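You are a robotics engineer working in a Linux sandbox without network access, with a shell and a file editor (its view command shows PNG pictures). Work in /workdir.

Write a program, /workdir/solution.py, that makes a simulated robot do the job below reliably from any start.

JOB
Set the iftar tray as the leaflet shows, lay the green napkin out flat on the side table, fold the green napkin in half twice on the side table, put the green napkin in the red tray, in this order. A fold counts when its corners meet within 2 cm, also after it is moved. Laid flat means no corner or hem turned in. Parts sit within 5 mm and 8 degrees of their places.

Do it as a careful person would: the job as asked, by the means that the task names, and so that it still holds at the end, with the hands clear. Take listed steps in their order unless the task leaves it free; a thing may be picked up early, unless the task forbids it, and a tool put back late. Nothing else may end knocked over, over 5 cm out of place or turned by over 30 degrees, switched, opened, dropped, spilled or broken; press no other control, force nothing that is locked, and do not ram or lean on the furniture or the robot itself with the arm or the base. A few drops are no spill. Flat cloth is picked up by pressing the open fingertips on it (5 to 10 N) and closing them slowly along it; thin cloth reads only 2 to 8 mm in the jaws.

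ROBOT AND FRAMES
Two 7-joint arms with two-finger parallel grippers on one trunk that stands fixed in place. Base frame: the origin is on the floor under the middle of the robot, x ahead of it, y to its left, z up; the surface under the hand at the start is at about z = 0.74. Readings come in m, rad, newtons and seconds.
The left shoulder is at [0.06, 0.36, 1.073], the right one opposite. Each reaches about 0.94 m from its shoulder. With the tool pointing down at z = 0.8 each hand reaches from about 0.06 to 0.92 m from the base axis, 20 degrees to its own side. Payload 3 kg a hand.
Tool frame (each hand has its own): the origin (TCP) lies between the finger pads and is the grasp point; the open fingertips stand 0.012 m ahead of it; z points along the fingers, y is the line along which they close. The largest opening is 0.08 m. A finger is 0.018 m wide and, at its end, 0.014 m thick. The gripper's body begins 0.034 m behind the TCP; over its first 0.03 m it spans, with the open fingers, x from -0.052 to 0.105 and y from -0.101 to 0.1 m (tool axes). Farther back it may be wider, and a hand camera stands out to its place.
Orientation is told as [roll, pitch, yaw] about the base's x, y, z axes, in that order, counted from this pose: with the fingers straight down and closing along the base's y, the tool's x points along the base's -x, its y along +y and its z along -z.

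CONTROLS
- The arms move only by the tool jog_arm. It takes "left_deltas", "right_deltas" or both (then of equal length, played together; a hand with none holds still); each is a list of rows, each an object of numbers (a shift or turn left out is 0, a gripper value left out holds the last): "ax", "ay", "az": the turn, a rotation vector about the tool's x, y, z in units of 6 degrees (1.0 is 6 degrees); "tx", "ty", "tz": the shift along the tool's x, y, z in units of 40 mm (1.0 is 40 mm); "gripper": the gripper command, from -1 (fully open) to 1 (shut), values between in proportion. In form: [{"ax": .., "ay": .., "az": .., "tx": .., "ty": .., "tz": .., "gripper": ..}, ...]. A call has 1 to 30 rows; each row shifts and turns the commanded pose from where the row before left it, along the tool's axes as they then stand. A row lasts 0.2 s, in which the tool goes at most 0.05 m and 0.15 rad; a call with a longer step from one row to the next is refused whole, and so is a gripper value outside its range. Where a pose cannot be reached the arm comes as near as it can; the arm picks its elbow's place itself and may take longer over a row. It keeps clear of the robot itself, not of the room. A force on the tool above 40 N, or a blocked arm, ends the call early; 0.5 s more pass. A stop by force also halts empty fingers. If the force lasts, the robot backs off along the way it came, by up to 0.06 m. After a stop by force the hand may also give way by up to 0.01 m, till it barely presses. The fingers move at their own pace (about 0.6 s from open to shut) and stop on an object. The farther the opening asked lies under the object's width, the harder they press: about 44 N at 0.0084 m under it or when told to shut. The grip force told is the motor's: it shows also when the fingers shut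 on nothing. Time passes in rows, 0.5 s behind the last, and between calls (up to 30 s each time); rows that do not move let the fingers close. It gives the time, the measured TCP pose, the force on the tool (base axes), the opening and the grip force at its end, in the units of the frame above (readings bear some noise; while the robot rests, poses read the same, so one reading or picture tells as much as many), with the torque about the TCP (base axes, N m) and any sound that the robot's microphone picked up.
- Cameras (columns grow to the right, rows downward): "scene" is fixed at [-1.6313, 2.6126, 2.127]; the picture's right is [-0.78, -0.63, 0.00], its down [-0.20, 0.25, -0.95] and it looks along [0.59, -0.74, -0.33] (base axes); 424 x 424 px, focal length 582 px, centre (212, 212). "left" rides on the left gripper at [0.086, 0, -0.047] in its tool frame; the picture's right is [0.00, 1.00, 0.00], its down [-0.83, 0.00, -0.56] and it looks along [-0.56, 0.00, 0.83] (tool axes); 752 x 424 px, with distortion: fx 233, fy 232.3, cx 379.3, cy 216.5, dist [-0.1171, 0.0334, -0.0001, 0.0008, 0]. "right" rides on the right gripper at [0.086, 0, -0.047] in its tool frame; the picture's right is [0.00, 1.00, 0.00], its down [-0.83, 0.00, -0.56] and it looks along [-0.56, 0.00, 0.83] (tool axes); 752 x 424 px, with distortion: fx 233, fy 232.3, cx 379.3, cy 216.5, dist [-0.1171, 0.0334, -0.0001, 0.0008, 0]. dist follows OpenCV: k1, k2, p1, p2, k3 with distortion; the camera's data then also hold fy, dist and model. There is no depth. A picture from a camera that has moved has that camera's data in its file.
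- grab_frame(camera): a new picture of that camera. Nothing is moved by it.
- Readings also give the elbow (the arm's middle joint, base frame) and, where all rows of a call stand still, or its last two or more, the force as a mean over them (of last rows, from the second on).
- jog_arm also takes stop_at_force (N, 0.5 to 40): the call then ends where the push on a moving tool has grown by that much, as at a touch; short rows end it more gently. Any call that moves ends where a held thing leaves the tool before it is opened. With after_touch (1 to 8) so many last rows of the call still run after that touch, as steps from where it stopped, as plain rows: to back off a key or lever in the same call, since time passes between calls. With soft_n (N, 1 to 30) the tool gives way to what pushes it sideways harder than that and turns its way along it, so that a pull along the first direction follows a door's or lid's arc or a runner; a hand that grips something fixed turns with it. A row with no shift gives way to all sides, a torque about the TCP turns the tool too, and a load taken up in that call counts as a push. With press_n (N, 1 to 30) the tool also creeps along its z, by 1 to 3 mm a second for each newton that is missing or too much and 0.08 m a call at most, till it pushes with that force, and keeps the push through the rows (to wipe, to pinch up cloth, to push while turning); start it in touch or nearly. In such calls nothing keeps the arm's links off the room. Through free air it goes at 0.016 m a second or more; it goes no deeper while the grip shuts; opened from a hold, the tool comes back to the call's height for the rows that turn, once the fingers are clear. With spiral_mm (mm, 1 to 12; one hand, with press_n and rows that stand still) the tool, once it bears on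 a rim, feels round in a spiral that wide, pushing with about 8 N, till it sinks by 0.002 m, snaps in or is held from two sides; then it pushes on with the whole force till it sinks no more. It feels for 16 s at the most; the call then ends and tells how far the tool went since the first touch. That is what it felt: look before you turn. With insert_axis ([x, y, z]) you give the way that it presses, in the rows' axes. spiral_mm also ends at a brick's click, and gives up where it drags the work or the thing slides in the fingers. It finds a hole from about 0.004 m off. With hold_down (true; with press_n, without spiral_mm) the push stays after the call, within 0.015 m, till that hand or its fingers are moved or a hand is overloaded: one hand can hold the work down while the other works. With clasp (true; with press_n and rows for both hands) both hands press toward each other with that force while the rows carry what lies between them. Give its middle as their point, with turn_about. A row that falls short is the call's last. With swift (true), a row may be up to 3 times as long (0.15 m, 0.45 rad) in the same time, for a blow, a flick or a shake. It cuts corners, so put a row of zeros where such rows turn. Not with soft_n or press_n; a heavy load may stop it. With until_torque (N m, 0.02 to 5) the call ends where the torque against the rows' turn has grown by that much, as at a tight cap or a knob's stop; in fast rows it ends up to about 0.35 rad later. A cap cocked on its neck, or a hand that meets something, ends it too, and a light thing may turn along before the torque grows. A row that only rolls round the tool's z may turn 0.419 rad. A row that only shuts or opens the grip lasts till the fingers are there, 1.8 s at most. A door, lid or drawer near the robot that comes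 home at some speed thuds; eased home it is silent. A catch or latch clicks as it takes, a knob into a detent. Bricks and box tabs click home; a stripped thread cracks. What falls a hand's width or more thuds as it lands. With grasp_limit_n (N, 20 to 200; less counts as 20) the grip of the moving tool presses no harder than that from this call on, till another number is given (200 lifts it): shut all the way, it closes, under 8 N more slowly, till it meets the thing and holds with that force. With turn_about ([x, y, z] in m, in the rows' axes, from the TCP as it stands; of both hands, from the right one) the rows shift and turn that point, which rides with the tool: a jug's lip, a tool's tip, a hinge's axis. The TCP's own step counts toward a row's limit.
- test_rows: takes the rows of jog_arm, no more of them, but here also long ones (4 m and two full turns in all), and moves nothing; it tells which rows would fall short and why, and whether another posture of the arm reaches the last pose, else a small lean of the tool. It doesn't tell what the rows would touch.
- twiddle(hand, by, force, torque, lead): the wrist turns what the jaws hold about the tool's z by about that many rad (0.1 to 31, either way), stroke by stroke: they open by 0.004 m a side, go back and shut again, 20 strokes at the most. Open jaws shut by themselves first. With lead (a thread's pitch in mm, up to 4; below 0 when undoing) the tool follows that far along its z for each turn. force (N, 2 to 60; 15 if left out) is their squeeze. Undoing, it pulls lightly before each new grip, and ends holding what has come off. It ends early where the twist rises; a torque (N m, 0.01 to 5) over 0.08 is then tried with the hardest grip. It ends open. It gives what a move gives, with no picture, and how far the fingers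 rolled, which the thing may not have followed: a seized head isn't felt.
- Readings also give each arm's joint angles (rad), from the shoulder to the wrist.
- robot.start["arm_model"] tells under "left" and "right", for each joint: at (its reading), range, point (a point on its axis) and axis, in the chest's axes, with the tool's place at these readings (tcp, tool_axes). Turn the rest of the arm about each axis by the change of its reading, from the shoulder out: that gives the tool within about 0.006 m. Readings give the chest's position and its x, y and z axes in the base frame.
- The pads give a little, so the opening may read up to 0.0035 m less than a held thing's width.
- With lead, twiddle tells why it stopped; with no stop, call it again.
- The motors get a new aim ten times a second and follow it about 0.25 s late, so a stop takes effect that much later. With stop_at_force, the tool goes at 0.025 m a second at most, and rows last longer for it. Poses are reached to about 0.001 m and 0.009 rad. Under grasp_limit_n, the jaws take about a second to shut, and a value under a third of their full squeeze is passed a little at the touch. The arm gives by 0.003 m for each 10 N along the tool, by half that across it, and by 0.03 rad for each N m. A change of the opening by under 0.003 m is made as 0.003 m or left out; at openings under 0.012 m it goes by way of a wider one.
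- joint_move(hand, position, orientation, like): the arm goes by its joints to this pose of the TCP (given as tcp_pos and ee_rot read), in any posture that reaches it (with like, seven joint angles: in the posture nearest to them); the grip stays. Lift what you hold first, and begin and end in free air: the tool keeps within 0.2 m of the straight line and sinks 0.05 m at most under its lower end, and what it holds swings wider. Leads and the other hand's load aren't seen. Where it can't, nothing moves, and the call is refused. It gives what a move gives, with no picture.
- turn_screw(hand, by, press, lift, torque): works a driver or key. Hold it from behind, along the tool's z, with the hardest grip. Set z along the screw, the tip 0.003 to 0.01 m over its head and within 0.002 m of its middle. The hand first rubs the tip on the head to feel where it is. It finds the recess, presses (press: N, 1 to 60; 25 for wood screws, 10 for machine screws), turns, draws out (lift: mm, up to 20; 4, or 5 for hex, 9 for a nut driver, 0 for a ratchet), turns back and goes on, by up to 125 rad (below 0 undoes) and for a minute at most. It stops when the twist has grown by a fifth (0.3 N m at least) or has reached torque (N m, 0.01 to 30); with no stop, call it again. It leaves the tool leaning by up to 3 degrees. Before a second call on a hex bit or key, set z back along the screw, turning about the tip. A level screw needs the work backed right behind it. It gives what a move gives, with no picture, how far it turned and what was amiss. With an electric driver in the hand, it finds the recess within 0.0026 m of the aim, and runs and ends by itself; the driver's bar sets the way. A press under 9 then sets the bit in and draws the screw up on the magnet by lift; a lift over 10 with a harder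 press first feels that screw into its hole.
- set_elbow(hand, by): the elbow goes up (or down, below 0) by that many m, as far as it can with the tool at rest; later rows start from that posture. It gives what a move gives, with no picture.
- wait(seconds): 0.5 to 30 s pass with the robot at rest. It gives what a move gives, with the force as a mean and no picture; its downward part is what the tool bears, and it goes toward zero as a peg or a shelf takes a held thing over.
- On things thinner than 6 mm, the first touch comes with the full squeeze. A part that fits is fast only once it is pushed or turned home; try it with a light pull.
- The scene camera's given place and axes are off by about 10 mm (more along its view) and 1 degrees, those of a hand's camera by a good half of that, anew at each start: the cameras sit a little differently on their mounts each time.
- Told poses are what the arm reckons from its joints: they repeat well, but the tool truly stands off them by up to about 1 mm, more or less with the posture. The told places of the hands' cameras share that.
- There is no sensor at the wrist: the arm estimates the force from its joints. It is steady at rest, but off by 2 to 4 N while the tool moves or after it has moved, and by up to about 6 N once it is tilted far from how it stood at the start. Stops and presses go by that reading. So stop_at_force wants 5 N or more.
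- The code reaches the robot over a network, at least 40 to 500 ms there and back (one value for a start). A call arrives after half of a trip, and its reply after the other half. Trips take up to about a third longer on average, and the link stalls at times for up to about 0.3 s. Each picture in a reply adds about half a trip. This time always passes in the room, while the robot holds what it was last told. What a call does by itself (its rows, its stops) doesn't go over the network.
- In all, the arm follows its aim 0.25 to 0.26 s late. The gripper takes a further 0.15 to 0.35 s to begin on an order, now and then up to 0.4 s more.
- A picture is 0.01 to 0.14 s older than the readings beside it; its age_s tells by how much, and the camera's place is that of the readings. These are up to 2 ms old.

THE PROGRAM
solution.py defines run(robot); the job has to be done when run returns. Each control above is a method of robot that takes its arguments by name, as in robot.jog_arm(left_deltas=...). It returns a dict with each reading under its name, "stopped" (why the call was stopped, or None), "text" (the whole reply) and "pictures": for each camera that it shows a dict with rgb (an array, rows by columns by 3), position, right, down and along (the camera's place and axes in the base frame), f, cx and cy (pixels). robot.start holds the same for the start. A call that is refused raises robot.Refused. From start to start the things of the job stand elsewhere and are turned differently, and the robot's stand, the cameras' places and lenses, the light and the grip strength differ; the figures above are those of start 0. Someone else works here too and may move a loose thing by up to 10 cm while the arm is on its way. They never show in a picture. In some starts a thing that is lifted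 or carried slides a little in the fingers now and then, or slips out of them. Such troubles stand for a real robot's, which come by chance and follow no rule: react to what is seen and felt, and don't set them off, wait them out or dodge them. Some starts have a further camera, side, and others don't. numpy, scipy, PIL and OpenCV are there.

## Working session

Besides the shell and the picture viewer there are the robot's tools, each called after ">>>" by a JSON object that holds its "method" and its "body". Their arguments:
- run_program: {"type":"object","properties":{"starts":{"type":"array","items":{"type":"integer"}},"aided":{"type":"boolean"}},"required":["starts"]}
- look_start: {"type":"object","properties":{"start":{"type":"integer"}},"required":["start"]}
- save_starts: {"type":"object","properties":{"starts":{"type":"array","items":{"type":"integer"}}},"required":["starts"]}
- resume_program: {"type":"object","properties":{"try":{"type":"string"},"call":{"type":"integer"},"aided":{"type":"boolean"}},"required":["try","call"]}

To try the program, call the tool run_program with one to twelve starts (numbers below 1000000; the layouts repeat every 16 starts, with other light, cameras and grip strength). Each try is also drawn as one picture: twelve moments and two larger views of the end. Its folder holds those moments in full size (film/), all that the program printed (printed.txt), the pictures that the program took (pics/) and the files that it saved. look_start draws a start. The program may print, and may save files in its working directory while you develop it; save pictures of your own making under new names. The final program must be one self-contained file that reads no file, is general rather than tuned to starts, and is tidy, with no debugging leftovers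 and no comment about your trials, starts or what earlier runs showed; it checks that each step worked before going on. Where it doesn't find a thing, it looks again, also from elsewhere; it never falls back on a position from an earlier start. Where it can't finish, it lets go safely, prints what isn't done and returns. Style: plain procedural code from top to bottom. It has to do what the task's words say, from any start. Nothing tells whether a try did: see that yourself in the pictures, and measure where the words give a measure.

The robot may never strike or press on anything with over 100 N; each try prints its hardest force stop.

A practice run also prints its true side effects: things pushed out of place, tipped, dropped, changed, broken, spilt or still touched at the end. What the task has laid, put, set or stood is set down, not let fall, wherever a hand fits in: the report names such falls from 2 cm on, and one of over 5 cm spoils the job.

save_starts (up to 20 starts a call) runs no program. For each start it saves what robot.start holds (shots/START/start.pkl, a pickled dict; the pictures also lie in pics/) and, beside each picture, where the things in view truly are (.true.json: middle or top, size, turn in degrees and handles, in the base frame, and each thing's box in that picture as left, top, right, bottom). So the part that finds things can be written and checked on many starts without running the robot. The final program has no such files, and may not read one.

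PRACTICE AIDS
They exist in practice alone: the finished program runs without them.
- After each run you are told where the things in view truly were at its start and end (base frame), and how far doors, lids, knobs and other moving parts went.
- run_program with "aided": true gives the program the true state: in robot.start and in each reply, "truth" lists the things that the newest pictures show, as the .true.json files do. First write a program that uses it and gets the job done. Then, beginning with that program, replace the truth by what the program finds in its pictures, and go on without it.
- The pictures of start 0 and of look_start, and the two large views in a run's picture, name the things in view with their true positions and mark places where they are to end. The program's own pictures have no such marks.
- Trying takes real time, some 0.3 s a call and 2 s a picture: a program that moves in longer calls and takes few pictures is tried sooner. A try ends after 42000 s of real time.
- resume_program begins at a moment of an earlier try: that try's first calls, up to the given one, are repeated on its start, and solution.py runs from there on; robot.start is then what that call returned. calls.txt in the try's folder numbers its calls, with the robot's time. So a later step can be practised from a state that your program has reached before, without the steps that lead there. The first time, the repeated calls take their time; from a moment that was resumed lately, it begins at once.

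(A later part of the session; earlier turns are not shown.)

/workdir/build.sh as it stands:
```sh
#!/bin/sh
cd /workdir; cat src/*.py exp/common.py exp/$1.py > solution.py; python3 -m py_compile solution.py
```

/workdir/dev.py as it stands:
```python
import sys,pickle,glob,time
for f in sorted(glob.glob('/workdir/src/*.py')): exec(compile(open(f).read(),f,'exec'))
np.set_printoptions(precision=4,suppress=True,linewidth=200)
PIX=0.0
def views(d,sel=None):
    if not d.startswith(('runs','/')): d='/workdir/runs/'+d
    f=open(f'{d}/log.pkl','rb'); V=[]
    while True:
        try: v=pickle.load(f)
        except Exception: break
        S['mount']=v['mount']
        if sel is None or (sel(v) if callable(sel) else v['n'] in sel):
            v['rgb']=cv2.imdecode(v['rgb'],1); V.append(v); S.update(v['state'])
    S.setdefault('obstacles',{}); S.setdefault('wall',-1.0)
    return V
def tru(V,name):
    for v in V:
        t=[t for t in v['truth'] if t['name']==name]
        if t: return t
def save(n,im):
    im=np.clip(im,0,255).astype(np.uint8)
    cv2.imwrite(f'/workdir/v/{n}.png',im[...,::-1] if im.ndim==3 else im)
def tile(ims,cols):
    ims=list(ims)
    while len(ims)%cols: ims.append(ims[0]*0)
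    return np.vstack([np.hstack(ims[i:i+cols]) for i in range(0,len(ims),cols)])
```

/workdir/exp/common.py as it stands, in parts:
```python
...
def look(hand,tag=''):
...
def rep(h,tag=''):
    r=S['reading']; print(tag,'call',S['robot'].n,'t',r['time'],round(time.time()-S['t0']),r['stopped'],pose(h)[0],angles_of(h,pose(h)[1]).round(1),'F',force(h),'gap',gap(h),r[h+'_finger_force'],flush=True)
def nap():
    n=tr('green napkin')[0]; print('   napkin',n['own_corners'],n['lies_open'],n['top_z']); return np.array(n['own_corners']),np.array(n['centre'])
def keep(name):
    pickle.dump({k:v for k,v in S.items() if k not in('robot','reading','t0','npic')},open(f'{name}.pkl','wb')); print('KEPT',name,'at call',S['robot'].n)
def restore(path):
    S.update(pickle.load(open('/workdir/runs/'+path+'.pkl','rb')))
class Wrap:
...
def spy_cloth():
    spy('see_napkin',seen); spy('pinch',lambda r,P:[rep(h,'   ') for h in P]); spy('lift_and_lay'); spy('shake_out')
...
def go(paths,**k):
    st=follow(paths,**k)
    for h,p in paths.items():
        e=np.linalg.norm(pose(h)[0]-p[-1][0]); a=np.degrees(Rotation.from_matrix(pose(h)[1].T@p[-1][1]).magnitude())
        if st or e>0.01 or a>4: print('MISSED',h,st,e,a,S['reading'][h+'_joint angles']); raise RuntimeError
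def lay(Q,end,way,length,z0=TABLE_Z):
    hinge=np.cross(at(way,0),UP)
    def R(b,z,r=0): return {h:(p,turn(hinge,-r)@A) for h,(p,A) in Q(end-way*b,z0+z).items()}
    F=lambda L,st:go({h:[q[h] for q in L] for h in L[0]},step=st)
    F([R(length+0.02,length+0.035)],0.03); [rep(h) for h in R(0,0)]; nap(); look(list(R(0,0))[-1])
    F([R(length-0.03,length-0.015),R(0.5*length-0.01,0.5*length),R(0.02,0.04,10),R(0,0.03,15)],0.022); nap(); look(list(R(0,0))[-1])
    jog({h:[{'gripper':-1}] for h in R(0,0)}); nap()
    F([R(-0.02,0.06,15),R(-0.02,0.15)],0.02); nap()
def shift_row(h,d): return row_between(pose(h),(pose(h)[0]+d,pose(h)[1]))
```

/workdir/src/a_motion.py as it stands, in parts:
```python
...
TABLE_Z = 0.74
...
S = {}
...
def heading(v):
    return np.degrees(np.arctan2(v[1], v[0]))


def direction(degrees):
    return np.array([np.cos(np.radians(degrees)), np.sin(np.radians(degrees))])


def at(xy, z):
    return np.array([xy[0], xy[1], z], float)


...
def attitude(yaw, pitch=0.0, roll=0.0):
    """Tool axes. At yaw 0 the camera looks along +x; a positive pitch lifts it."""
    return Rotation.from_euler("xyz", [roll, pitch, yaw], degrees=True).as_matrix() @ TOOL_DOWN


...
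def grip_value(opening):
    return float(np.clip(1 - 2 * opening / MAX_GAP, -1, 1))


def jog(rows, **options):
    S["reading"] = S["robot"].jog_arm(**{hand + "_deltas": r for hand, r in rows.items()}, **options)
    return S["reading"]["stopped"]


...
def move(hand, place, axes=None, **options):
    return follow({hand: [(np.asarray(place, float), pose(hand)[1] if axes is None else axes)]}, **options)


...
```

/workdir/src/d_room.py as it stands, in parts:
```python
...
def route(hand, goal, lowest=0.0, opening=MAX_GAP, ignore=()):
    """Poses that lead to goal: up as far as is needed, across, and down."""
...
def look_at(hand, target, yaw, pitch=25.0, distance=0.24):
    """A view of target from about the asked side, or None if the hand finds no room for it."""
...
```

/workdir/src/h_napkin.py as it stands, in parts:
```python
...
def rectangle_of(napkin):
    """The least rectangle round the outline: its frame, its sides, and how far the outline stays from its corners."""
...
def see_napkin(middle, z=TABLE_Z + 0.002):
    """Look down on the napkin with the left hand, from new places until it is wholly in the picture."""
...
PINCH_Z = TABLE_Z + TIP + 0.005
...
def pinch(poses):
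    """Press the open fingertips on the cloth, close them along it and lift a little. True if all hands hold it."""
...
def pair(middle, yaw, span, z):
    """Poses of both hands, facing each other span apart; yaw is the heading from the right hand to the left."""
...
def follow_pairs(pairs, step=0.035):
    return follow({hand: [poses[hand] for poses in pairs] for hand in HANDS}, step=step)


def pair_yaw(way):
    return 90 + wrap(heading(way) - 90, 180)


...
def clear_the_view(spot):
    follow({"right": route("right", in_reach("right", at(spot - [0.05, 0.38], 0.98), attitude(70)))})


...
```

```bash
cd /workdir && cat src/h_napkin.py src/i_air.py exp/e10.py exp/e11.py; sed -n '/^def main/,$p' runs/027_start0/solution.py
```

```text
# ---------------------------------------------------------------- seeing the napkin

NAPKIN = 0.30
CLOTH_CELL = 0.001


def napkin_in(view, middle, z=TABLE_Z + 0.002):
    """The napkin's outline (counter-clockwise from above) and the plan it was taken from, or None."""
    grid = plan_grid(middle - 0.36, middle + 0.36, CLOTH_CELL)
    rgb, valid = plan_of(view, grid, z)
    red, green, blue = np.moveaxis(cv2.GaussianBlur(rgb, (0, 0), 0.8), -1, 0)
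    greenness = (green - red) / (green + 15)
    plain = np.median(greenness[valid & (np.abs(greenness) < 0.2)])
    mask = ((greenness > plain + 0.12) & (green > blue) & valid).astype(np.uint8)
    mask &= cv2.dilate(cv2.erode((greenness > plain + 0.22).astype(np.uint8), np.ones((5, 5))), np.ones((41, 41)))
    mask = cv2.morphologyEx(mask, cv2.MORPH_OPEN, np.ones((3, 3)))
    mask = cv2.morphologyEx(mask, cv2.MORPH_CLOSE, cv2.getStructuringElement(cv2.MORPH_ELLIPSE, (21, 21)))
    contour = max(cv2.findContours(mask, cv2.RETR_EXTERNAL, cv2.CHAIN_APPROX_NONE)[0], key=cv2.contourArea, default=None)
    if contour is None or cv2.contourArea(contour) * CLOTH_CELL ** 2 < 0.004:
        return None
    filled = cv2.fillPoly(np.zeros_like(mask), [contour], 1)
    outline = grid[contour[:, 0, 1], contour[:, 0, 0]]
    if cv2.contourArea(outline.astype(np.float32), oriented=True) < 0:
        outline = outline[::-1]
    hidden = cv2.erode(valid.astype(np.uint8), np.ones((7, 7)), borderValue=0) == 0
    return {"outline": outline, "middle": grid[filled > 0].mean(0), "area": filled.sum() * CLOTH_CELL ** 2,
            "whole": not (hidden & (filled > 0)).any(), "origin": grid[0, 0], "light": np.log(rgb[..., 0] + 20)}


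def left_of(way):
    return np.array([-way[1], way[0]])


def weave_along(napkin, start, end):
    """Whether the checked pattern just inside this stretch of outline runs along and across it."""
    length, way = np.linalg.norm(end - start), unit(end - start)
    strip = start + plan_grid([0.005, 0.006], [length - 0.005, 0.032], CLOTH_CELL) @ np.array([way, left_of(way)])
    light = cv2.GaussianBlur(sample(napkin["light"], (strip - napkin["origin"])[..., ::-1] / CLOTH_CELL), (0, 0), 1.2)
    slope = np.gradient(light, axis=0) + 1j * np.gradient(light, axis=1)
    pattern = (np.abs(slope) ** 2 * np.exp(4j * np.angle(slope))).sum() / ((np.abs(slope) ** 2).sum() + 1e-9)
    return abs(pattern) > 0.3 and abs(np.angle(pattern, deg=True)) / 4 < 6.5


def hems_of(napkin):
    """The straight stretches of the outline that follow the weave, longest first, each with the cloth to its left."""
    outline = napkin["outline"]
    bends = cv2.approxPolyDP(outline.astype(np.float32), 0.003, True)[:, 0]
    bends = sorted(int(np.linalg.norm(outline - bend, axis=1).argmin()) for bend in bends)
    stretches = []
    for first in bends:
        for last in bends:
            indices = np.arange(first, first + (last - first) % len(outline) + 1) % len(outline)
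            chord = outline[last] - outline[first]
            off = (outline[indices] - outline[first]) @ left_of(unit(chord))
            if np.linalg.norm(chord) > 0.05 and off.min() > -0.007 and off.max() < 0.012:
                stretches.append((np.linalg.norm(chord), indices))
    hems, used = [], np.zeros(len(outline), bool)
    for _, indices in sorted(stretches, key=lambda s: -s[0]):
        start, end = outline[indices[[0, -1]]]
        if used[indices].mean() < 0.3 and weave_along(napkin, start, end):
            used[indices] = True
            hems.append((start, end))
    return hems


def rectangle_of(napkin):
    """The least rectangle round the outline: its frame, its sides, and how far the outline stays from its corners."""
    centre, sides, angle = cv2.minAreaRect((napkin["outline"] / CLOTH_CELL).astype(np.float32))
    frame, sides = np.r_[np.array(centre) * CLOTH_CELL, angle], np.array(sides) * CLOTH_CELL
    if sides[0] < sides[1]:
        frame[2], sides = angle - 90, sides[::-1]
    corners = placed(frame, np.array([[1, 1], [-1, 1], [-1, -1], [1, -1]]) * sides / 2)
    return frame, sides, np.linalg.norm(napkin["outline"][:, None] - corners, axis=2).min(0)


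def lies_flat(napkin):
    _, sides, missing = rectangle_of(napkin)
    return napkin["area"] > 0.94 * NAPKIN ** 2 and sides.min() > NAPKIN - 0.012 and missing.max() < 0.014


def see_napkin(middle, z=TABLE_Z + 0.002):
    """Look down on the napkin with the left hand, from new places until it is wholly in the picture."""
    napkin = None
    for aside in ([0, 0], [0, 0], [0.12, 0], [-0.12, 0], [0, -0.12]):
        spot = napkin["middle"] if napkin else middle + aside
        axes = attitude(-90, 22)
        goal = in_reach("left", at(np.clip(spot, [0.36, -1], [0.62, 1]), 1.1) - axes @ CAMERA_PLACE, axes)
        follow({"left": route("left", goal)}, opening=MAX_GAP)
        napkin = napkin_in(look("left"), spot, z)
        if napkin and napkin["whole"]:
            break
    return napkin


# ---------------------------------------------------------------- handling cloth

PINCH_GAP = 0.04
PINCH_Z = TABLE_Z + TIP + 0.005
HEM_INSET = 0.028


def holds_cloth(hand):
    return 0.0011 < gap(hand) < 0.02


def reach_down(poses):
    """Bring the open fingers down to the poses. True if they got there."""
    for hand, (place, axes) in poses.items():
        if follow({hand: route(hand, (place + 0.05 * UP, axes), 0.86, PINCH_GAP)}, opening=PINCH_GAP):
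            return False
    follow({hand: [(place + 0.012 * UP, axes), (place + 0.005 * UP, axes), (place, axes)]
            for hand, (place, axes) in poses.items()}, step=0.015)
    return all(np.linalg.norm(pose(hand)[0] - place) < 0.006 for hand, (place, _) in poses.items())


def pinch(poses):
    """Press the open fingertips on the cloth, close them along it and lift a little. True if all hands hold it."""
    if not reach_down(poses):
        return False
    closing = [{"gripper": grip_value(opening)} for opening in (0.033, 0.026, 0.019, 0.012, 0.0)]
    jog({hand: [{}] * 4 + closing + [{}] for hand in poses}, press_n=7, grasp_limit_n=200)
    follow({hand: [(place + 0.02 * UP, axes)] for hand, (place, axes) in poses.items()}, step=0.007)
    return all(holds_cloth(hand) for hand in poses)


def rise(hands):
    follow({hand: [(at(pose(hand)[0], max(0.87, pose(hand)[0][2])), pose(hand)[1])] for hand in hands}, step=0.03)


def unpinch(hands):
    """Set the fingertips down and open them along the cloth, which draws the pinched ridge out again."""
    follow({hand: [(at(pose(hand)[0], PINCH_Z), attitude(*angles_of(hand, pose(hand)[1])[:2]))] for hand in hands}, step=0.015)
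    opening = [{"gripper": grip_value(width)} for width in (0.02, 0.035, 0.05)]
    jog({hand: [{}] * 4 + opening for hand in hands}, press_n=5)
    rise(hands)


def level_pose(hand, place, yaw, pitch=0.0, most=24.0):
    """The pose at place with both fingertips equally high, pitched no more than the arm needs."""
    pitches = sorted(np.arange(-24.0, most + 1, 2), key=lambda p: abs(p - pitch))
    return place, attitude(yaw, next((p for p in pitches if reach_margin(hand, place, attitude(yaw, p)) > 0), pitch))


def pair(middle, yaw, span, z):
    """Poses of both hands, facing each other span apart; yaw is the heading from the right hand to the left."""
    poses = {}
    for hand, side in zip(HANDS, (1, -1)):
        most = np.interp(span, [0.12, 0.24], [-16, 0])
        poses[hand] = level_pose(hand, at(middle + side * direction(yaw) * span / 2, z), yaw - 90 - 90 * side, most, most)
        if z > TABLE_Z + 0.1:
            poses[hand] = in_reach(hand, *poses[hand])
    return poses


def arms_apart(poses):
    """The least distance between the two arms, seen from above."""
    left, right = (np.linspace(SHOULDER[hand], poses[hand][0] - 0.207 * poses[hand][1][:, 2], 30)[:, :2] for hand in HANDS)
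    return np.linalg.norm(left[:, None] - right, axis=2).min()


def room_for(poses):
    """The least of the margins that these poses keep to reach, table edge, other things and each other."""
    front, left = S["table"]
    margins = [(reach_margin(hand, place, axes) * 10, clearance(place, axes, PINCH_GAP) - 0.006,
                place[0] - front - 0.03, left - place[1] - 0.03) for hand, (place, axes) in poses.items()]
    return min(np.min(margins), arms_apart(poses) - 0.15 if len(poses) == 2 else 1)


def follow_pairs(pairs, step=0.035):
    return follow({hand: [poses[hand] for poses in pairs] for hand in HANDS}, step=step)


def pair_yaw(way):
    return 90 + wrap(heading(way) - 90, 180)


def lift_and_lay(middle, yaw, span, hang, end, new_yaw, side):
    """Lift the line that both hands hold till the cloth hangs free, and draw it down onto the table.

    The cloth hangs by hang below the line. The line ends at end, having moved to the left of its
    heading if side is 1, else to its right, so that the cloth trails flat behind it."""
    way = side * left_of(direction(new_yaw))
    length = min(hang, NAPKIN - HEM_INSET)
    start, top = end - way * (length + 0.04), TABLE_Z + hang + 0.05
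    lifting = [pair(middle + (start - middle) * part, yaw + (new_yaw - yaw) * part, span,
                    np.interp(part, [0, 0.5], [TABLE_Z + 0.7 * hang, top])) for part in np.linspace(0, 1, 5)]
    laying = [pair(end - way * back, new_yaw, span, TABLE_Z + TIP + height)
              for back, height in ((length, 0.95 * length), (0.5 * length, 0.42 * length), (0.03, 0.02), (0.0, 0.008))]
    return not follow_pairs(lifting) and not follow_pairs(laying, 0.025)


def grips_on(napkin):
    """Poses in which the left hand could pinch a corner or another tip of the napkin, the best first."""
    outline, found = napkin["outline"], []
    ends = np.array([end for hem in hems_of(napkin) for end in hem] + [[9.0, 9.0]])
    for i in range(0, len(outline), 4):
        sides = unit(outline[(i + 35) % len(outline)] - outline[i]), unit(outline[i - 35] - outline[i])
        inward = left_of(unit(sides[0] - sides[1]))
        worth = inward @ sides[0] + 0.3 * min(2, (np.linalg.norm(ends - outline[i], axis=1) < 0.015).sum())
        found.append((worth, outline[i] + 0.03 * inward, inward))
    for _, xy, inward in sorted(found, key=lambda f: -f[0]):
        for yaw in sorted((-70 + wrap(heading(inward) + more + 70) for more in (90, -90)), key=lambda a: abs(a + 70)):
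            goal = level_pose("left", at(xy, PINCH_Z), yaw)
            if room_for({"left": goal}) > 0:
                yield goal, inward


def shake_out(napkin, spot, skip):
    """Let the napkin hang from one tip and trail it onto the table, which lays its lowest corner free."""
    (place, axes), inward = next(itertools.islice(grips_on(napkin), 8 * skip, None), ((None, None), None))
    if place is None:
        return False
    held = pinch({"left": (place, axes)})
    if held:
        turned = attitude(-90 + wrap(angles_of("left", axes)[0] - heading(inward) + 90, 180))
        end = max(S["table"][0] + 0.05, 0.06 + np.sqrt(max(0, 0.3 ** 2 - (spot[1] - SHOULDER["left"][1]) ** 2)), 0.29)
        path = [(at(place[:2] + 0.3 * (spot - place[:2]), 0.95), axes), (at([0.66, spot[1]], 1.17), turned)]
        path += [([x, spot[1], z], turned) for x, z in ((0.68, 1.14), (end + 0.17, 0.93), (end + 0.04, 0.79), (end, 0.765))]
        held = not follow({"left": [in_reach("left", *goal) for goal in path]}, step=0.04)
    unpinch(["left"])
    return held


def hem_grip(start, end):
    """Middle, yaw and span of the two-handed pinch along this hem, or None if the hands have no room there."""
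    way, span = unit(end - start), np.linalg.norm(end - start) - 0.028
    middle, yaw = (start + end) / 2 + HEM_INSET * left_of(way), pair_yaw(way)
    return (middle, yaw, span) if span > 0.1 and room_for(pair(middle, yaw, span, PINCH_Z)) > 0 else None


def lay_by_hem(hem, spot):
    """Let the napkin hang from a hem and lay it down behind that. Gives the way in which the hem led, or None."""
    middle, yaw, span = hem_grip(*hem)
    side = 1 if (hem[0] - hem[1]) @ direction(yaw) > 0 else -1
    yaws = (90, 80, 100, 70) if span > NAPKIN - 0.06 else (125, 55, 110, 70, 90)
    ways = {new_yaw: side * left_of(direction(new_yaw)) for new_yaw in yaws}
    new_yaw = next((y for y in yaws if room_for(pair(spot + 0.12 * ways[y], y, span, PINCH_Z)) > 0), 90)
    held = pinch(pair(middle, yaw, span, PINCH_Z)) and lift_and_lay(middle, yaw, span, 0.33, spot + 0.12 * ways[new_yaw], new_yaw, side)
    unpinch(HANDS)
    return ways[new_yaw] if held else None


def clear_the_view(spot):
    follow({"right": route("right", in_reach("right", at(spot - [0.05, 0.38], 0.98), attitude(70)))})


def spread_napkin(spot, rounds=12):
    """Lay the napkin out flat round spot. Gives what is then seen of it, or None."""
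    led, misses = None, 0
    for _ in range(rounds):
        clear_the_view(spot)
        napkin = see_napkin(spot)
        if napkin is None or lies_flat(napkin):
            return napkin
        hems = [hem for hem in hems_of(napkin) if hem_grip(*hem)]
        hems.sort(key=lambda hem: -np.linalg.norm(hem[1] - hem[0]) + (0.0 if led is None else 0.06 * led @ left_of(unit(hem[0] - hem[1]))))
        if hems:
            led = lay_by_hem(hems[0], spot)
        else:
            led = np.array([-1.0, 0.0]) if shake_out(napkin, spot, misses) else None
        misses = misses + 1 if led is None else 0
    return None


# ---------------------------------------------------------------- the hanging napkin

VOXEL = 0.003


def cloth_pixels(view):
    """1 where the picture shows the napkin."""
    if "cloth" not in view:
        red, green, blue = np.moveaxis(cv2.GaussianBlur(view["rgb"].astype(np.float32), (0, 0), 0.8), -1, 0)
        greenness = (green - red) / (green + 15)
        plain = np.median(greenness[np.abs(greenness) < 0.15])
        mask = ((greenness > plain + 0.16) & (green > 1.05 * blue)).astype(np.uint8)
        mask = cv2.morphologyEx(mask, cv2.MORPH_OPEN, np.ones((2, 2)))
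        view["cloth"] = cv2.morphologyEx(mask, cv2.MORPH_CLOSE, cv2.getStructuringElement(cv2.MORPH_ELLIPSE, (19, 19)))
    return view["cloth"]


def hull_of(views, low, high):
    """The points of a box that no view shows to be free of cloth."""
    points = np.stack(np.meshgrid(*(np.arange(a, b, VOXEL) for a, b in zip(low, high)), indexing="ij"), -1)
    flat = points.reshape(len(points), -1, 3)
    seen, free = 0, False
    for view in views:
        pixels = project(view, flat)
        cloth = sample(cv2.dilate(cloth_pixels(view), np.ones((7, 7))), pixels) > 0
        seen, free = seen + cloth, free | (~cloth & (sample(clear_pixels(view), pixels) > 0))
    return flat[~free & (seen >= min(3, len(views)))]


def lowest_corner(points):
    """The lowest tip of the hull, the way from it into the cloth, and the heading of the cloth's plane there."""
    tip = points[points[:, 2] < points[:, 2].min() + 0.007].mean(0)
    section = points[(np.abs(points[:, 2] - tip[2] - 0.025) < 0.005) & (np.linalg.norm(points - tip, axis=1) < 0.05)]
    spread = np.linalg.eigh(np.cov(section[:, :2].T))[1][:, 1]
    return tip, unit(section.mean(0) - tip), heading(spread)
def holds(h): return S['reading'][h+'_finger_force']>4
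def up_axes(twist): return axes_of([twist,*angles_of('left',attitude(-110,-160))[1:]])
def go(paths,**k):
    st=follow(paths,**k)
    for h,p in paths.items():
        e=np.linalg.norm(pose(h)[0]-p[-1][0]); a=np.degrees(Rotation.from_matrix(pose(h)[1].T@p[-1][1]).magnitude())
        if st or e>0.01 or a>4: print('MISSED',h,st,e,a,S['reading'][h+'_joint angles']); raise RuntimeError
def main(robot):
    true_room()
    go({'left':[([0.38,0.56,1.02],attitude(-20))]})
    calibrate('right'); go({'right':route('right',(np.array([0.42,-0.45,1.02]),attitude(20)))})
    calibrate('left'); see_napkin(nap()[1][:2]); go({'left':route('left',(np.array([0.42,0.6,1.15]),attitude(-90)))})
    C,c=nap(); d=heading(c-C[3])-15; u,v=direction(d-45),direction(d+45)
    p=at(C[3,:2]+0.06*u+0.03*v,PINCH_Z)
    G=max((level_pose('right',p,heading(v)+m) for m in (0,180)),key=lambda g:min(clearance(*g,0.04),0.02,reach_margin('right',*g)+0.02))
    pinch({'right':G}); rep('right')
    if not holds('right'): return
    X=np.array([0.5,0.18]); tw=angles_of('right',G[1])[0]
    high=axes_of([60,*angles_of('right',attitude(60,-70))[1:]])
    go({'right':[(at(p,1.0),G[1]),(at(X,1.2),attitude(60,-35)),(at(X,1.55),high)]}); rep('right')
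    go({'left':[(at(X+[0.06,0.2],1.2),attitude(-110,-60)),(at(X+[0.06,0.2],1.2),attitude(-110,-100))]},opening=0.08); V=[look('left')]
    keep('hung')
    C,c=nap(); tip=C[C[:,2].argmin()]
    for twist in (-170,-110,-50,10):
        A=up_axes(twist); out=at(unit(A[:2,0]),0)
        go({'left':[(tip+0.07*out-0.06*UP,A)]}); V.append(look('left'))
    C,c=nap(); tip=C[C[:,2].argmin()]
    t,way,hd=lowest_corner(hull_of(V,tip-[0.1,0.1,0.04],tip+[0.1,0.1,0.08])); print('TIP',t,t-tip,way,hd)
    if np.linalg.norm(t-tip)>0.03: t=tip+0.008*UP; way=UP
    twist=min(np.arange(-150,40,3),key=lambda a:abs(up_axes(a)[:2,1]@direction(hd))); A=up_axes(twist)
    go({'left':[(t-0.05*UP,A),(t+0.015*way,A)]},step=0.03); look('left')
    jog({'left':[{'gripper':1},{}]},grasp_limit_n=200); rep('left'); look('left')
    if not holds('left'): return
    mid=axes_of([twist,*angles_of('left',attitude(-110,-90))[1:]])
    go({'left':[(at(X+[0,0.12],1.27),mid),(at(X+[0,0.12],1.33),attitude(twist))],'right':[(at(X-[0,0.08],1.45),high),(at(X-[0,0.14],1.33),high)]},step=0.03)
    rep('left'); set_fingers('right',0.08); 
    go({'right':[(at(X-[0,0.3],1.33),high),(at(X-[-0.03,0.25],1.1),attitude(100,-60)),(at(X-[-0.03,0.2],1.12),attitude(100,-65))]})
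    go({'left':[(at(X,1.36),attitude(twist))]}); keep('corner')
    for a in range(-190,1,38):
        go({'left':[(at(X,1.36),attitude(a))]}); look('right'); C,c=nap(); print('   rel',((C-pose('left')[0])@attitude(a)*1000).round().astype(int).tolist())
    look('left'); rep('left')
def main(robot):
    restore('025_start0/corner'); X=np.array([0.5,0.18]); P=at(X,1.36)
    go({'left':[(P,attitude(-60))]}); go({'left':[(P,attitude(10))]}); robot.wait(seconds=1.0); look('right')
    C,c=nap(); B=C[2]; w=at(direction(100),0); A=attitude(100,-100)
    g=B+0.014*w+0.016*UP
    go({'right':[(g-0.08*w,A)]},opening=0.05); look('right')
    go({'right':[(g,A)]},step=0.02); look('right'); nap()
    jog({'right':[{'gripper':1},{}]},grasp_limit_n=200); rep('right'); look('right')
    d=P-g; L=np.linalg.norm(d); print('span',L)
    spot=np.array([0.515,0.07]); path={'left':[],'right':[]}
    for s in np.linspace(0,1,7)[1:]:
        m=(P+g)/2*(1-s)+s*at(spot+[0.08,0],1.12); u=unit(unit(d)*(1-s)+s*np.array([0,1,0]))
        path['left'].append((m+u*L/2,axes_of([10-100*s,-25*s,0]))); path['right'].append((m-u*L/2,attitude(100-10*s,-100+80*s)))
    go(path); rep('left'); rep('right'); nap(); look('right')
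    e=spot-[0.125,0]
    def Q(b,z,r=0): return {'left':(at(e+[b,L/2],0.74+z),turn([0,1,0],r)@attitude(-90,-25)),'right':(at(e+[b,-L/2],0.74+z),turn([0,1,0],r)@attitude(90,-20))}
    follow_pairs([Q(0.29,0.32)]); follow_pairs([Q(0.25,0.28),Q(0.12,0.12),Q(0.03,0.045,-10),Q(0,0.03,-15)],0.025); nap(); rep('left'); rep('right'); look('right')
    jog({h:[{'gripper':-1}] for h in HANDS}); nap(); look('right')
    go({h:[(pose(h)[0]+[-0.015,0.02*s,0.03],pose(h)[1]),(pose(h)[0]+[-0.015,0.04*s,0.15],pose(h)[1])] for h,s in zip(HANDS,(1,-1))},step=0.02); nap()
    clear_the_view(spot); see_napkin(spot); S['spot']=spot; keep('flat')
def main(robot):
    restore('026_start0/flat'); spy_cloth(); spot=S['spot']
    C,c=nap(); m=C[:,:2].mean(0); yaw=heading(C[0]+C[1]-C[2]-C[3])
    go({'left':route('left',(at(m+[0,0.15],0.95),attitude(-90)))})
    if not pinch(pair(m,yaw,0.24,PINCH_Z)): return
    follow_pairs([pair(m,yaw,0.24,0.92)],0.03)
    lay(lambda e,z:pair(e,135,0.24,z),spot+[0,0.02]+0.05*direction(45),direction(45),0.15)
    clear_the_view(spot); n=see_napkin(spot); keep('fold1')
    F,sides,_=rectangle_of(n); yaw=pair_yaw(direction(F[2]+90)); P=lambda z:pair(F[:2],yaw,0.105,z)
    if not pinch({'left':P(PINCH_Z)['left']}): return
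    move('left',*P(0.80)['left'],step=0.015)
    h='right'; go({h:route(h,P(0.82)[h],0.86,0.05)},opening=0.05); look(h); nap()
    go({h:[P(0.762)[h]]},step=0.015); look(h)
    jog({h:[{'gripper':grip_value(0.025)},{'gripper':1},{}]}); rep(h); look(h)
    follow_pairs([P(0.82),P(0.92)],0.025)
    lay(lambda e,z:pair(e,90,0.105,z),spot+[-0.06,-0.02],np.array([-1.,0]),0.15)
    clear_the_view(spot); n=see_napkin(spot); keep('fold2')
    look_at('left',at(n['middle'],0.74),-150,45,0.2)
```

```bash
cd /workdir && cut -c1-220 runs/027_start0/log.txt | tail -42; cat sheet.py; python3 sheet.py 027_start0 3 0.7
```

```text
   napkin [[0.646, 0.232, 0.741], [0.342, 0.226, 0.741], [0.349, -0.072, 0.741], [0.654, -0.071, 0.741]] 0.99 0.744
pinch call 6 t 148.3: {..} -> True
    call 6 t 148.3 74 None [0.4945 0.1989 0.7751] [-88.9  -0.2   0.2] F [ 0.1  0.2 -1.4] gap 0.002 44.1
    call 6 t 148.3 74 None [ 0.501 -0.042  0.774] [91.3  0.  -0.1] F [-0.8  1.2 -1.1] gap 0.002 44.2
 call 8 t 153.0 119 None [0.3447 0.0897 0.9241] [-45.2   0.1  -0.5] F [ 0.1 -0.2 -0.4] gap 0.002 43.6
 call 8 t 153.0 119 None [ 0.515  -0.0798  0.9248] [134.9   0.2   0.2] F [0.3 0.2 0.9] gap 0.002 43.6
   napkin [[0.33, 0.117, 0.775], [0.322, 0.109, 0.773], [0.531, -0.108, 0.773], [0.543, -0.095, 0.774]] 0.08 0.926
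  [pic 0 right call 9 t 153.0 lay]
   napkin [[0.353, 0.142, 0.741], [0.346, 0.136, 0.741], [0.557, -0.078, 0.741], [0.567, -0.07, 0.741]] 0.48 0.773
  [pic 1 right call 11 t 158.1 lay]
   napkin [[0.353, 0.142, 0.741], [0.346, 0.136, 0.741], [0.557, -0.078, 0.741], [0.567, -0.07, 0.741]] 0.51 0.757
   napkin [[0.353, 0.142, 0.741], [0.346, 0.136, 0.741], [0.557, -0.078, 0.741], [0.567, -0.07, 0.741]] 0.51 0.757
  [pic 2 left call 16 t 168.6 see_napkin]
see_napkin call 16 t 168.6: [0.515 0.07 ] -> {..}
   area 0.468 True [  0.5064   0.0834 -45.6437] [0.3055 0.1444] [0.0028 0.0031 0.0064 0.0077] hems [(303, 134), (289, -46), (140, 40), (139, -134)]
   napkin [[0.353, 0.142, 0.741], [0.346, 0.136, 0.741], [0.557, -0.078, 0.741], [0.567, -0.07, 0.741]] 0.51 0.757
KEPT fold1 at call 16
pinch call 20 t 180.8: {..} -> True
    call 20 t 180.8 296 None [0.5429 0.1213 0.7739] [-135.4  -11.2   11.4] F [-0.3 -0.6 -0.1] gap 0.0016 44.7
  [pic 3 right call 23 t 185.2 ]
   napkin [[0.376, 0.152, 0.741], [0.372, 0.147, 0.741], [0.56, -0.053, 0.742], [0.57, -0.05, 0.741]] 0.43 0.802
  [pic 4 right call 25 t 186.9 ]
 call 26 t 189.3 386 None [0.4687 0.0466 0.7617] [ 44.2  11.3 -11.3] F [0.6 0.6 2.3] gap 0.0027 44.2
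  [pic 5 right call 27 t 189.3 ]
 call 29 t 194.2 448 None [0.6255 0.1025 0.9247] [-90.1 -15.9   0.2] F [-0.3  0.3 -0.1] gap 0.0016 43.8
 call 29 t 194.2 448 None [ 0.6248 -0.0013  0.9245] [90.2 15.9  0.2] F [ 1.1 -0.4  0.6] gap 0.0027 44.0
   napkin [[0.637, 0.006, 0.771], [0.634, -0.003, 0.789], [0.653, -0.018, 0.794], [0.641, 0.002, 0.772]] 0.1 0.938
  [pic 6 right call 30 t 194.2 lay]
   napkin [[0.589, 0.003, 0.741], [0.544, -0.022, 0.741], [0.575, -0.03, 0.741], [0.589, 0.0, 0.742]] 0.25 0.783
  [pic 7 right call 32 t 198.2 lay]
   napkin [[0.589, 0.003, 0.741], [0.544, -0.022, 0.741], [0.576, -0.03, 0.741], [0.59, 0.0, 0.742]] 0.26 0.779
   napkin [[0.589, 0.003, 0.741], [0.544, -0.022, 0.741], [0.576, -0.03, 0.741], [0.59, 0.0, 0.742]] 0.26 0.779
  [pic 8 left call 37 t 208.0 see_napkin]
see_napkin call 37 t 208.0: [0.515 0.07 ] -> {..}
   area 0.235 True [ 0.5142  0.0539 -0.4897] [0.1604 0.1549] [0.002  0.0173 0.0107 0.0202] hems [(129, 86), (128, 0), (106, -86), (77, 180), (69, -173)]
   napkin [[0.589, 0.003, 0.741], [0.544, -0.022, 0.741], [0.576, -0.03, 0.741], [0.59, 0.0, 0.742]] 0.26 0.779
KEPT fold2 at call 37
  [pic 9 left call 39 t 212.3 look_at]
from dev import *
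# sheet.py run cols scale [n n n | a-b]  -> v/a.png
d,cols,sc=sys.argv[1],int(sys.argv[2]),float(sys.argv[3])
sel=[]
for a in sys.argv[4:]: sel+=list(range(int(a.split('-')[0]),int(a.split('-')[-1])+1))
ims=[]
for v in views(d,sel or None):
    im=cv2.resize(v['rgb'][::-1,::-1],None,fx=sc,fy=sc,interpolation=cv2.INTER_AREA)
    cv2.putText(im,f"{v['n']} {v['hand'][0]}",(5,18),0,0.6,(255,255,0),2); ims.append(im)
save('a',tile(ims,cols))
```

View /workdir/v/a.png

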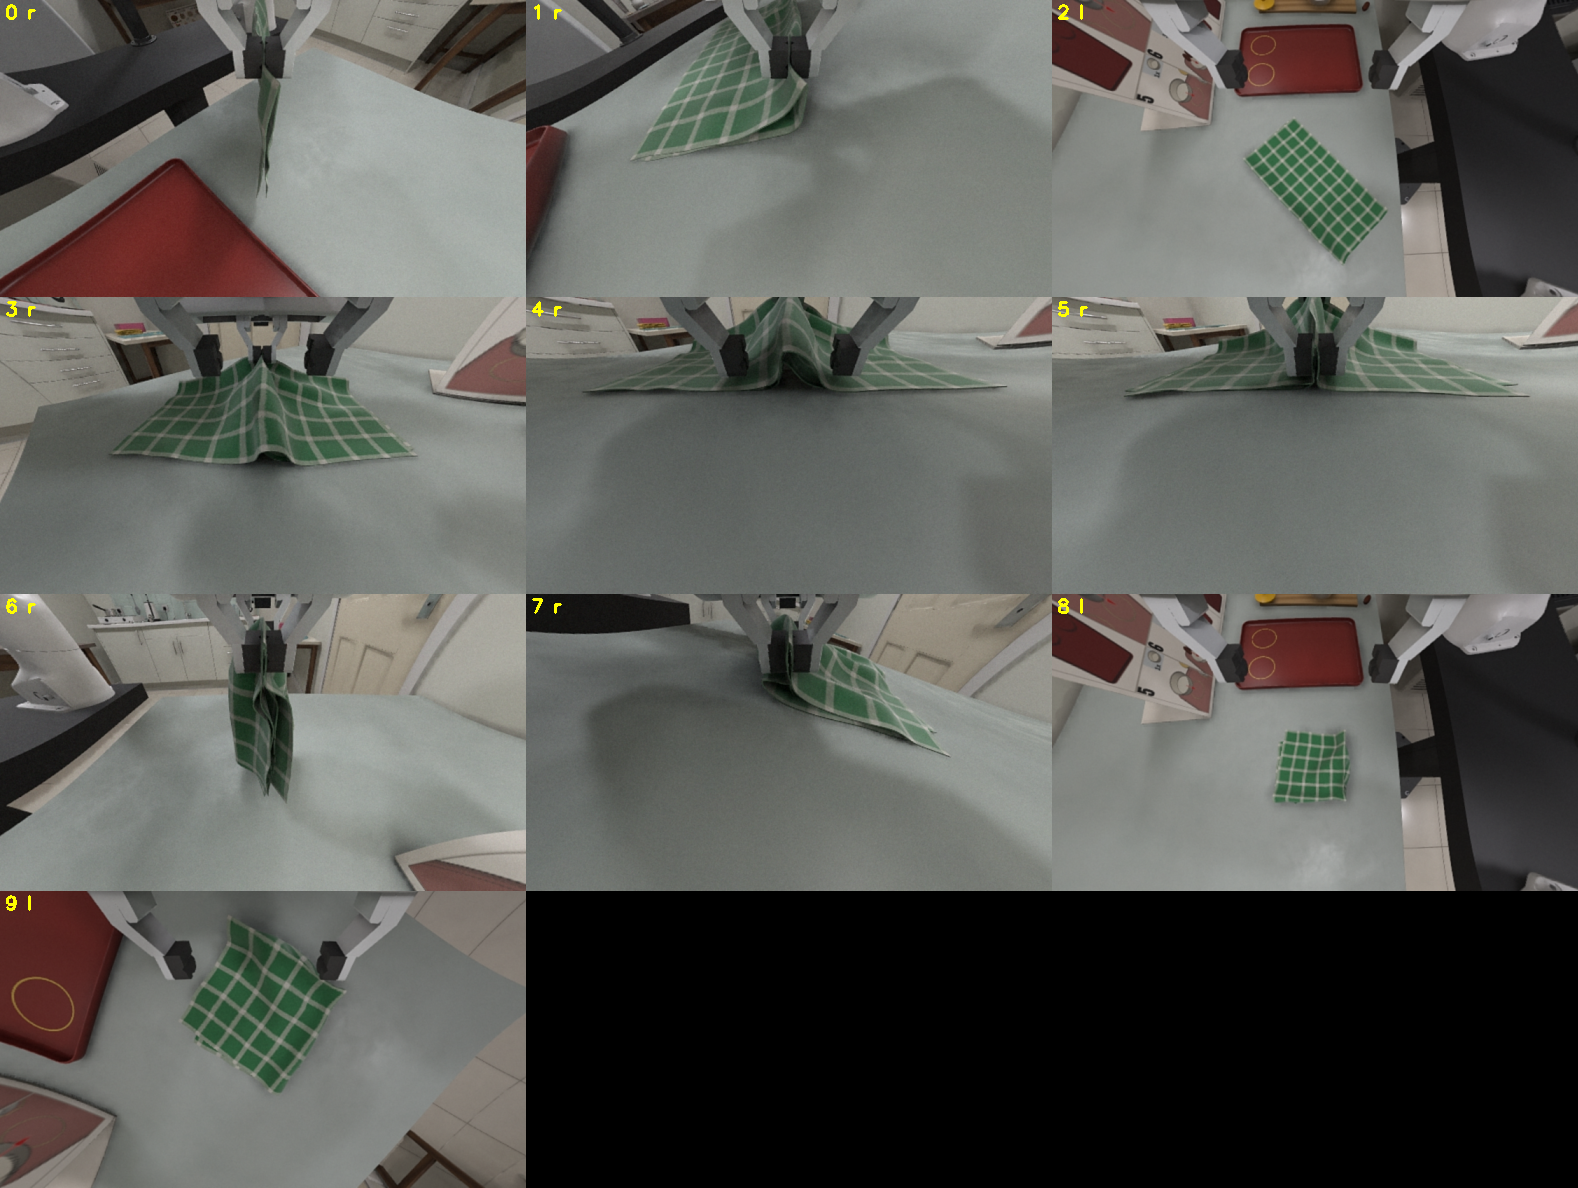

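```bash
cd /workdir && cat dev.py && python3 -c "
from dev import *
ims=[]
for v in views('027_start0',[3,4,5,6,7,9]):
    im=v['rgb'][::-1,::-1]
    im=im[0:320,213:533] if v['n']!=9 else im[0:320,213:533]
    ims.append(cv2.resize(cv2.convertScaleAbs(im,alpha=1.5),None,fx=1.6,fy=1.6,interpolation=cv2.INTER_CUBIC))
save('a',tile(ims,3))"
```

```text
import sys,pickle,glob,time
for f in sorted(glob.glob('/workdir/src/*.py')): exec(compile(open(f).read(),f,'exec'))
np.set_printoptions(precision=4,suppress=True,linewidth=200)
PIX=0.0
def views(d,sel=None):
    if not d.startswith(('runs','/')): d='/workdir/runs/'+d
    f=open(f'{d}/log.pkl','rb'); V=[]
    while True:
        try: v=pickle.load(f)
        except Exception: break
        S['mount']=v['mount']
        if sel is None or (sel(v) if callable(sel) else v['n'] in sel):
            v['rgb']=cv2.imdecode(v['rgb'],1); V.append(v); S.update(v['state'])
    S.setdefault('obstacles',{}); S.setdefault('wall',-1.0)
    return V
def tru(V,name):
    for v in V:
        t=[t for t in v['truth'] if t['name']==name]
        if t: return t
def save(n,im):
    im=np.clip(im,0,255).astype(np.uint8)
    cv2.imwrite(f'/workdir/v/{n}.png',im[...,::-1] if im.ndim==3 else im)
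def tile(ims,cols):
    ims=list(ims)
    while len(ims)%cols: ims.append(ims[0]*0)
    return np.vstack([np.hstack(ims[i:i+cols]) for i in range(0,len(ims),cols)])
```

View /workdir/v/a.png

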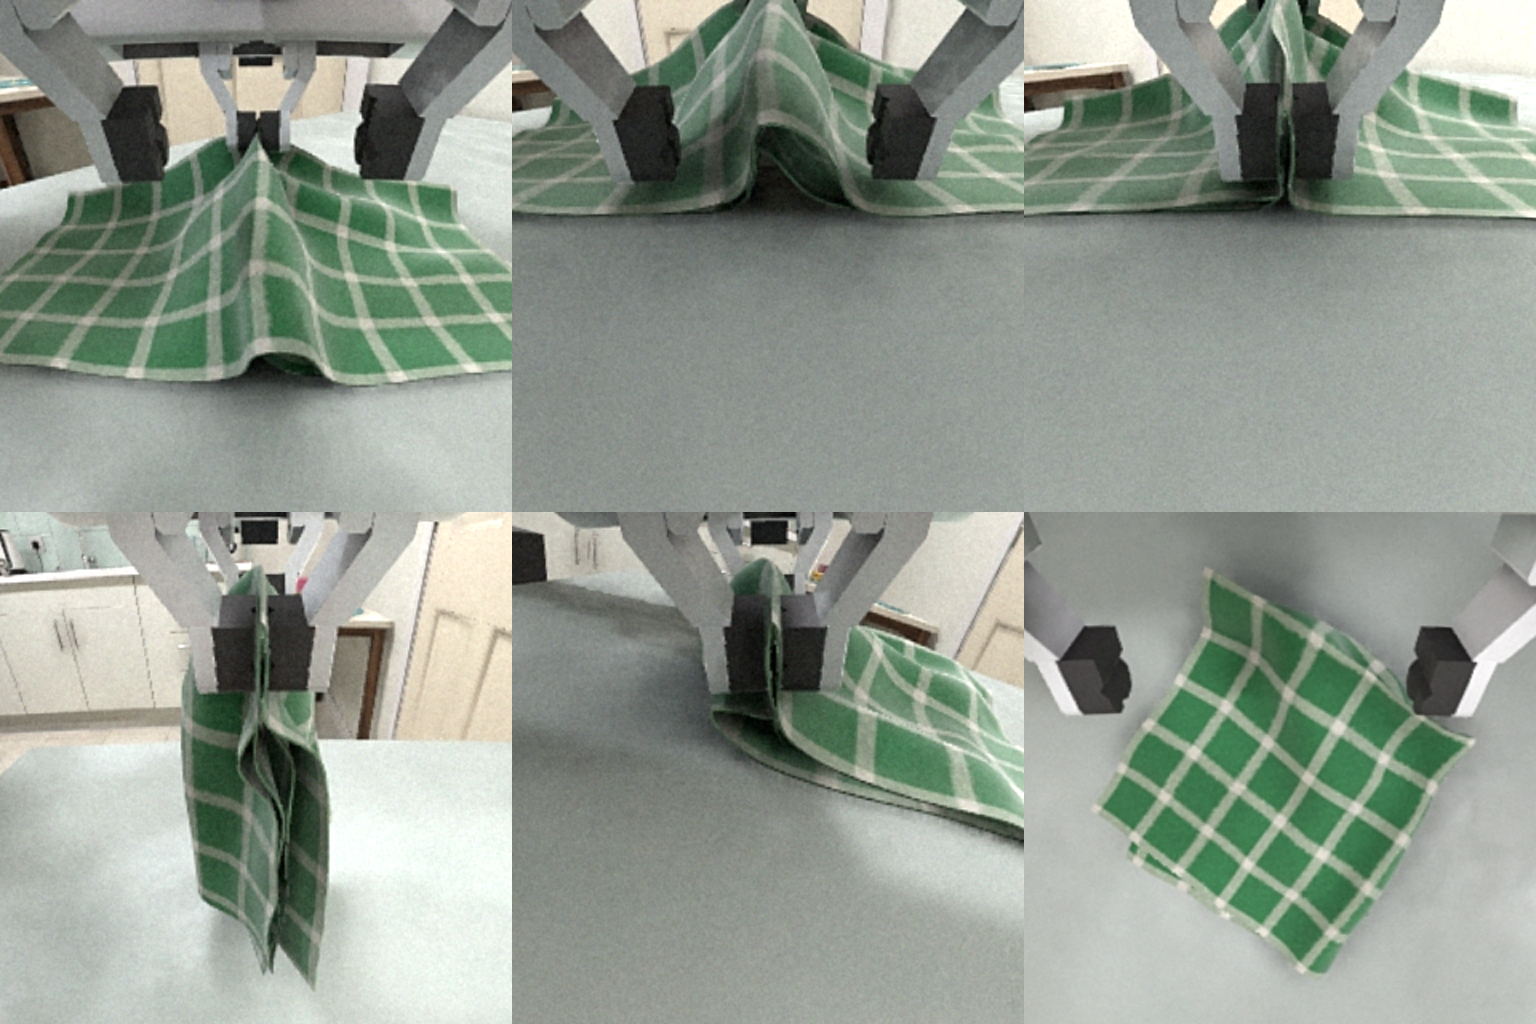

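```bash
cd /workdir
python3 - <<'E'
s=open('exp/common.py').read()
s=s.replace("def lay(Q,end,way,length,z0=TABLE_Z):","def lay(Q,end,way,length,z0=TABLE_Z,roll=15):")
s=s.replace("R(0.5*length-0.01,0.5*length),R(0.02,0.04,10),R(0,0.03,15)]","R(0.5*length-0.01,0.5*length,roll-15),R(0.02,0.04,roll-5),R(0,0.03,roll)]")
s=s.replace("jog({h:[{'gripper':-1}] for h in R(0,0)}); nap()\n    F([R(-0.02,0.06,15),R(-0.02,0.15)],0.02); nap()","jog({h:[{'gripper':grip_value(0.02)}] for h in R(0,0)}); nap()\n    F([R(-0.025,0.055,roll),R(-0.03,0.15)],0.02); nap()")
open('exp/common.py','w').write(s)
E
cat > exp/e12.py <<'E'
def main(robot):
    restore('026_start0/flat'); spy_cloth(); spot=S['spot']
    C,c=nap(); m=C[:,:2].mean(0); yaw=heading(C[0]+C[1]-C[2]-C[3])
    go({'left':route('left',(at(m+[0,0.15],0.95),attitude(-90)))})
    if not pinch(pair(m,yaw,0.24,PINCH_Z)): return
    follow_pairs([pair(m,yaw,0.24,0.92)],0.03)
    lay(lambda e,z:pair(e,135,0.24,z),spot+[0,0.02]+0.06*direction(45),direction(45),0.15,roll=30)
    clear_the_view(spot); n=see_napkin(spot); keep('fold1')
    F,sides,_=rectangle_of(n); yaw=pair_yaw(direction(F[2]+90))
    a,b=sides[1]/2-0.0095,sides[1]/2-0.025; span=a+b; m=F[:2]+direction(yaw)*(a-b)/2
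    P=lambda z:pair(m,yaw,span,z)
    if not pinch({'left':P(PINCH_Z)['left']}): return
    look('left'); move('left',*P(0.79)['left'],step=0.015); look('left')
    h='right'; go({h:route(h,P(0.82)[h],0.86,0.05)},opening=0.05); look(h); nap()
    go({h:[P(0.758)[h]]},step=0.015); look(h); S['P']=(m,yaw,span); keep('tent')
    jog({h:[{'gripper':grip_value(0.025)},{'gripper':1},{}]}); rep(h); look(h)
    follow_pairs([P(0.80),P(0.92)],0.025); look('left')
    lay(lambda e,z:pair(e,90,span,z),spot+[-0.06,-0.02],np.array([-1.,0]),0.15,roll=30)
    clear_the_view(spot); n=see_napkin(spot); keep('fold2')
    look_at('left',at(n['middle'],0.74),-150,45,0.2)
E
./build.sh e12
```

```text
(no output)
```

>>> {"method": "resume_program", "body": {"try": "026_start0", "call": 64, "aided": true}}

```text
start 0: the program ran to its end; ended at 162 s after 10 calls; force stops 0; side effects: napkin is still touched; picture: runs/029_start0/film.png
truly, at the start (base frame, m): red tray middle [0.552, -0.247, 0.748], turned -87.0 degrees; steel coaster middle [0.555, -0.552, 0.758], turned -90.0 degrees; tea glass middle [0.762, -0.505, 0.766], turned -89.0 degrees; glass cover middle [0.661, -0.447, 0.766], turned -91.0 degrees; date bowl middle [0.495, -0.474, 0.762], turned -90.0 degrees; date middle [0.35, -0.45, 0.749], turned 60.0 degrees; date middle [0.393, -0.556, 0.759], turned -13.0 degrees; date middle [0.491, -0.623, 0.749], turned 180.0 degrees; green napkin middle [0.619, 0.002, 0.754], its own corners [[0.577, -0.013, 0.741], [0.538, 0.052, 0.742], [0.603, 0.085, 0.746], [0.677, -0.109, 0.741]], 32% lying open; side table top [0.725, -0.265, 0.74], turned -90.0 degrees; red tray top [0.498, -0.249, 0.744], turned -87.0 degrees; wooden board middle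 [0.53, -0.51, 0.745], turned -90.0 degrees; iftar tray leaflet middle [0.872, -0.259, 0.873], turned -86.0 degrees
truly, at the end (base frame, m): red tray middle [0.552, -0.247, 0.748], turned -87.0 degrees; glass cover middle [0.661, -0.447, 0.766], turned -91.0 degrees; date bowl middle [0.495, -0.474, 0.762], turned -90.0 degrees; date middle [0.35, -0.45, 0.749], turned 60.0 degrees; green napkin middle [0.512, 0.087, 0.745], its own corners [[0.36, 0.147, 0.741], [0.353, 0.14, 0.742], [0.564, -0.073, 0.741], [0.575, -0.063, 0.741]], 48% lying open; side table top [0.725, -0.265, 0.74], turned -90.0 degrees; red tray top [0.498, -0.249, 0.744], turned -87.0 degrees; layer cake middle [0.685, 0.154, 0.525], turned -86.0 degrees; platter middle [0.755, 0.12, 0.516], turned -90.0 degrees; layer cake middle [0.755, 0.154, 0.525], turned -95.0 degrees; layer cake middle [0.825, 0.154, 0.525], turned -88.0 degrees; iftar tray leaflet middle [0.872, -0.259, 0.873], turned -86.0 degrees
```

```bash
cd /workdir && cut -c1-200 runs/029_start0/log.txt | grep -v '\[pic' | tail -42; cat > zoom.py <<'E'
from dev import *
# zoom.py run cols scale [pics]: crops below the fingers
d,cols,sc=sys.argv[1],int(sys.argv[2]),float(sys.argv[3]); sel=[]
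for a in sys.argv[4:]: sel+=list(range(int(a.split('-')[0]),int(a.split('-')[-1])+1))
ims=[]
for r in d.split(','):
  for v in views(r,sel or None):
    im=cv2.resize(cv2.convertScaleAbs(v['rgb'][::-1,::-1][0:340,183:563],alpha=1.3),None,fx=sc,fy=sc,interpolation=cv2.INTER_AREA)
    cv2.putText(im,f"{v['n']} {v['hand'][0]}",(5,18),0,0.6,(255,255,0),2); ims.append(im)
save('a',tile(ims,cols))
E
python3 zoom.py 029_start0 5 0.8
```

```text
   napkin [[0.646, 0.232, 0.741], [0.342, 0.226, 0.741], [0.349, -0.072, 0.741], [0.654, -0.071, 0.741]] 0.99 0.744
pinch call 6 t 152.9: {..} -> True
    call 6 t 152.9 101 None [0.4944 0.1992 0.7751] [-88.9  -0.    0.1] F [-1.  -0.2 -0.2] gap 0.002 7.9
    call 6 t 152.9 101 None [ 0.4996 -0.0414  0.7732] [91.6 -0.2 -0.1] F [ 0.   1.  -0.2] gap 0.002 43.7
 call 8 t 157.2 140 None [0.3518 0.0975 0.925 ] [-45.1   0.1   0. ] F [-0.6  1.2 -0.4] gap 0.002 7.5
 call 8 t 157.2 140 None [ 0.5227 -0.0727  0.9253] [134.5  -0.2   0. ] F [-1.5  0.5 -1.1] gap 0.002 44.1
   napkin [[0.326, 0.114, 0.776], [0.316, 0.104, 0.776], [0.546, -0.09, 0.773], [0.551, -0.087, 0.774]] 0.1 0.927
    ! 10 jog_arm right hand out of reach, approached as far as the arm can: row 13 (row 13: the arm is stretched; short by 0.012 m and 0.052 rad)
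MISSED right None 0.011864511138982483 2.809716226399392 [-2.358, -1.428, 2.63, 0.518, 0.414, 1.724, -1.833]
EXC RuntimeError() [('main', 1174), ('lay', 1164), ('<lambda>', 1162), ('go', 1158)]
```

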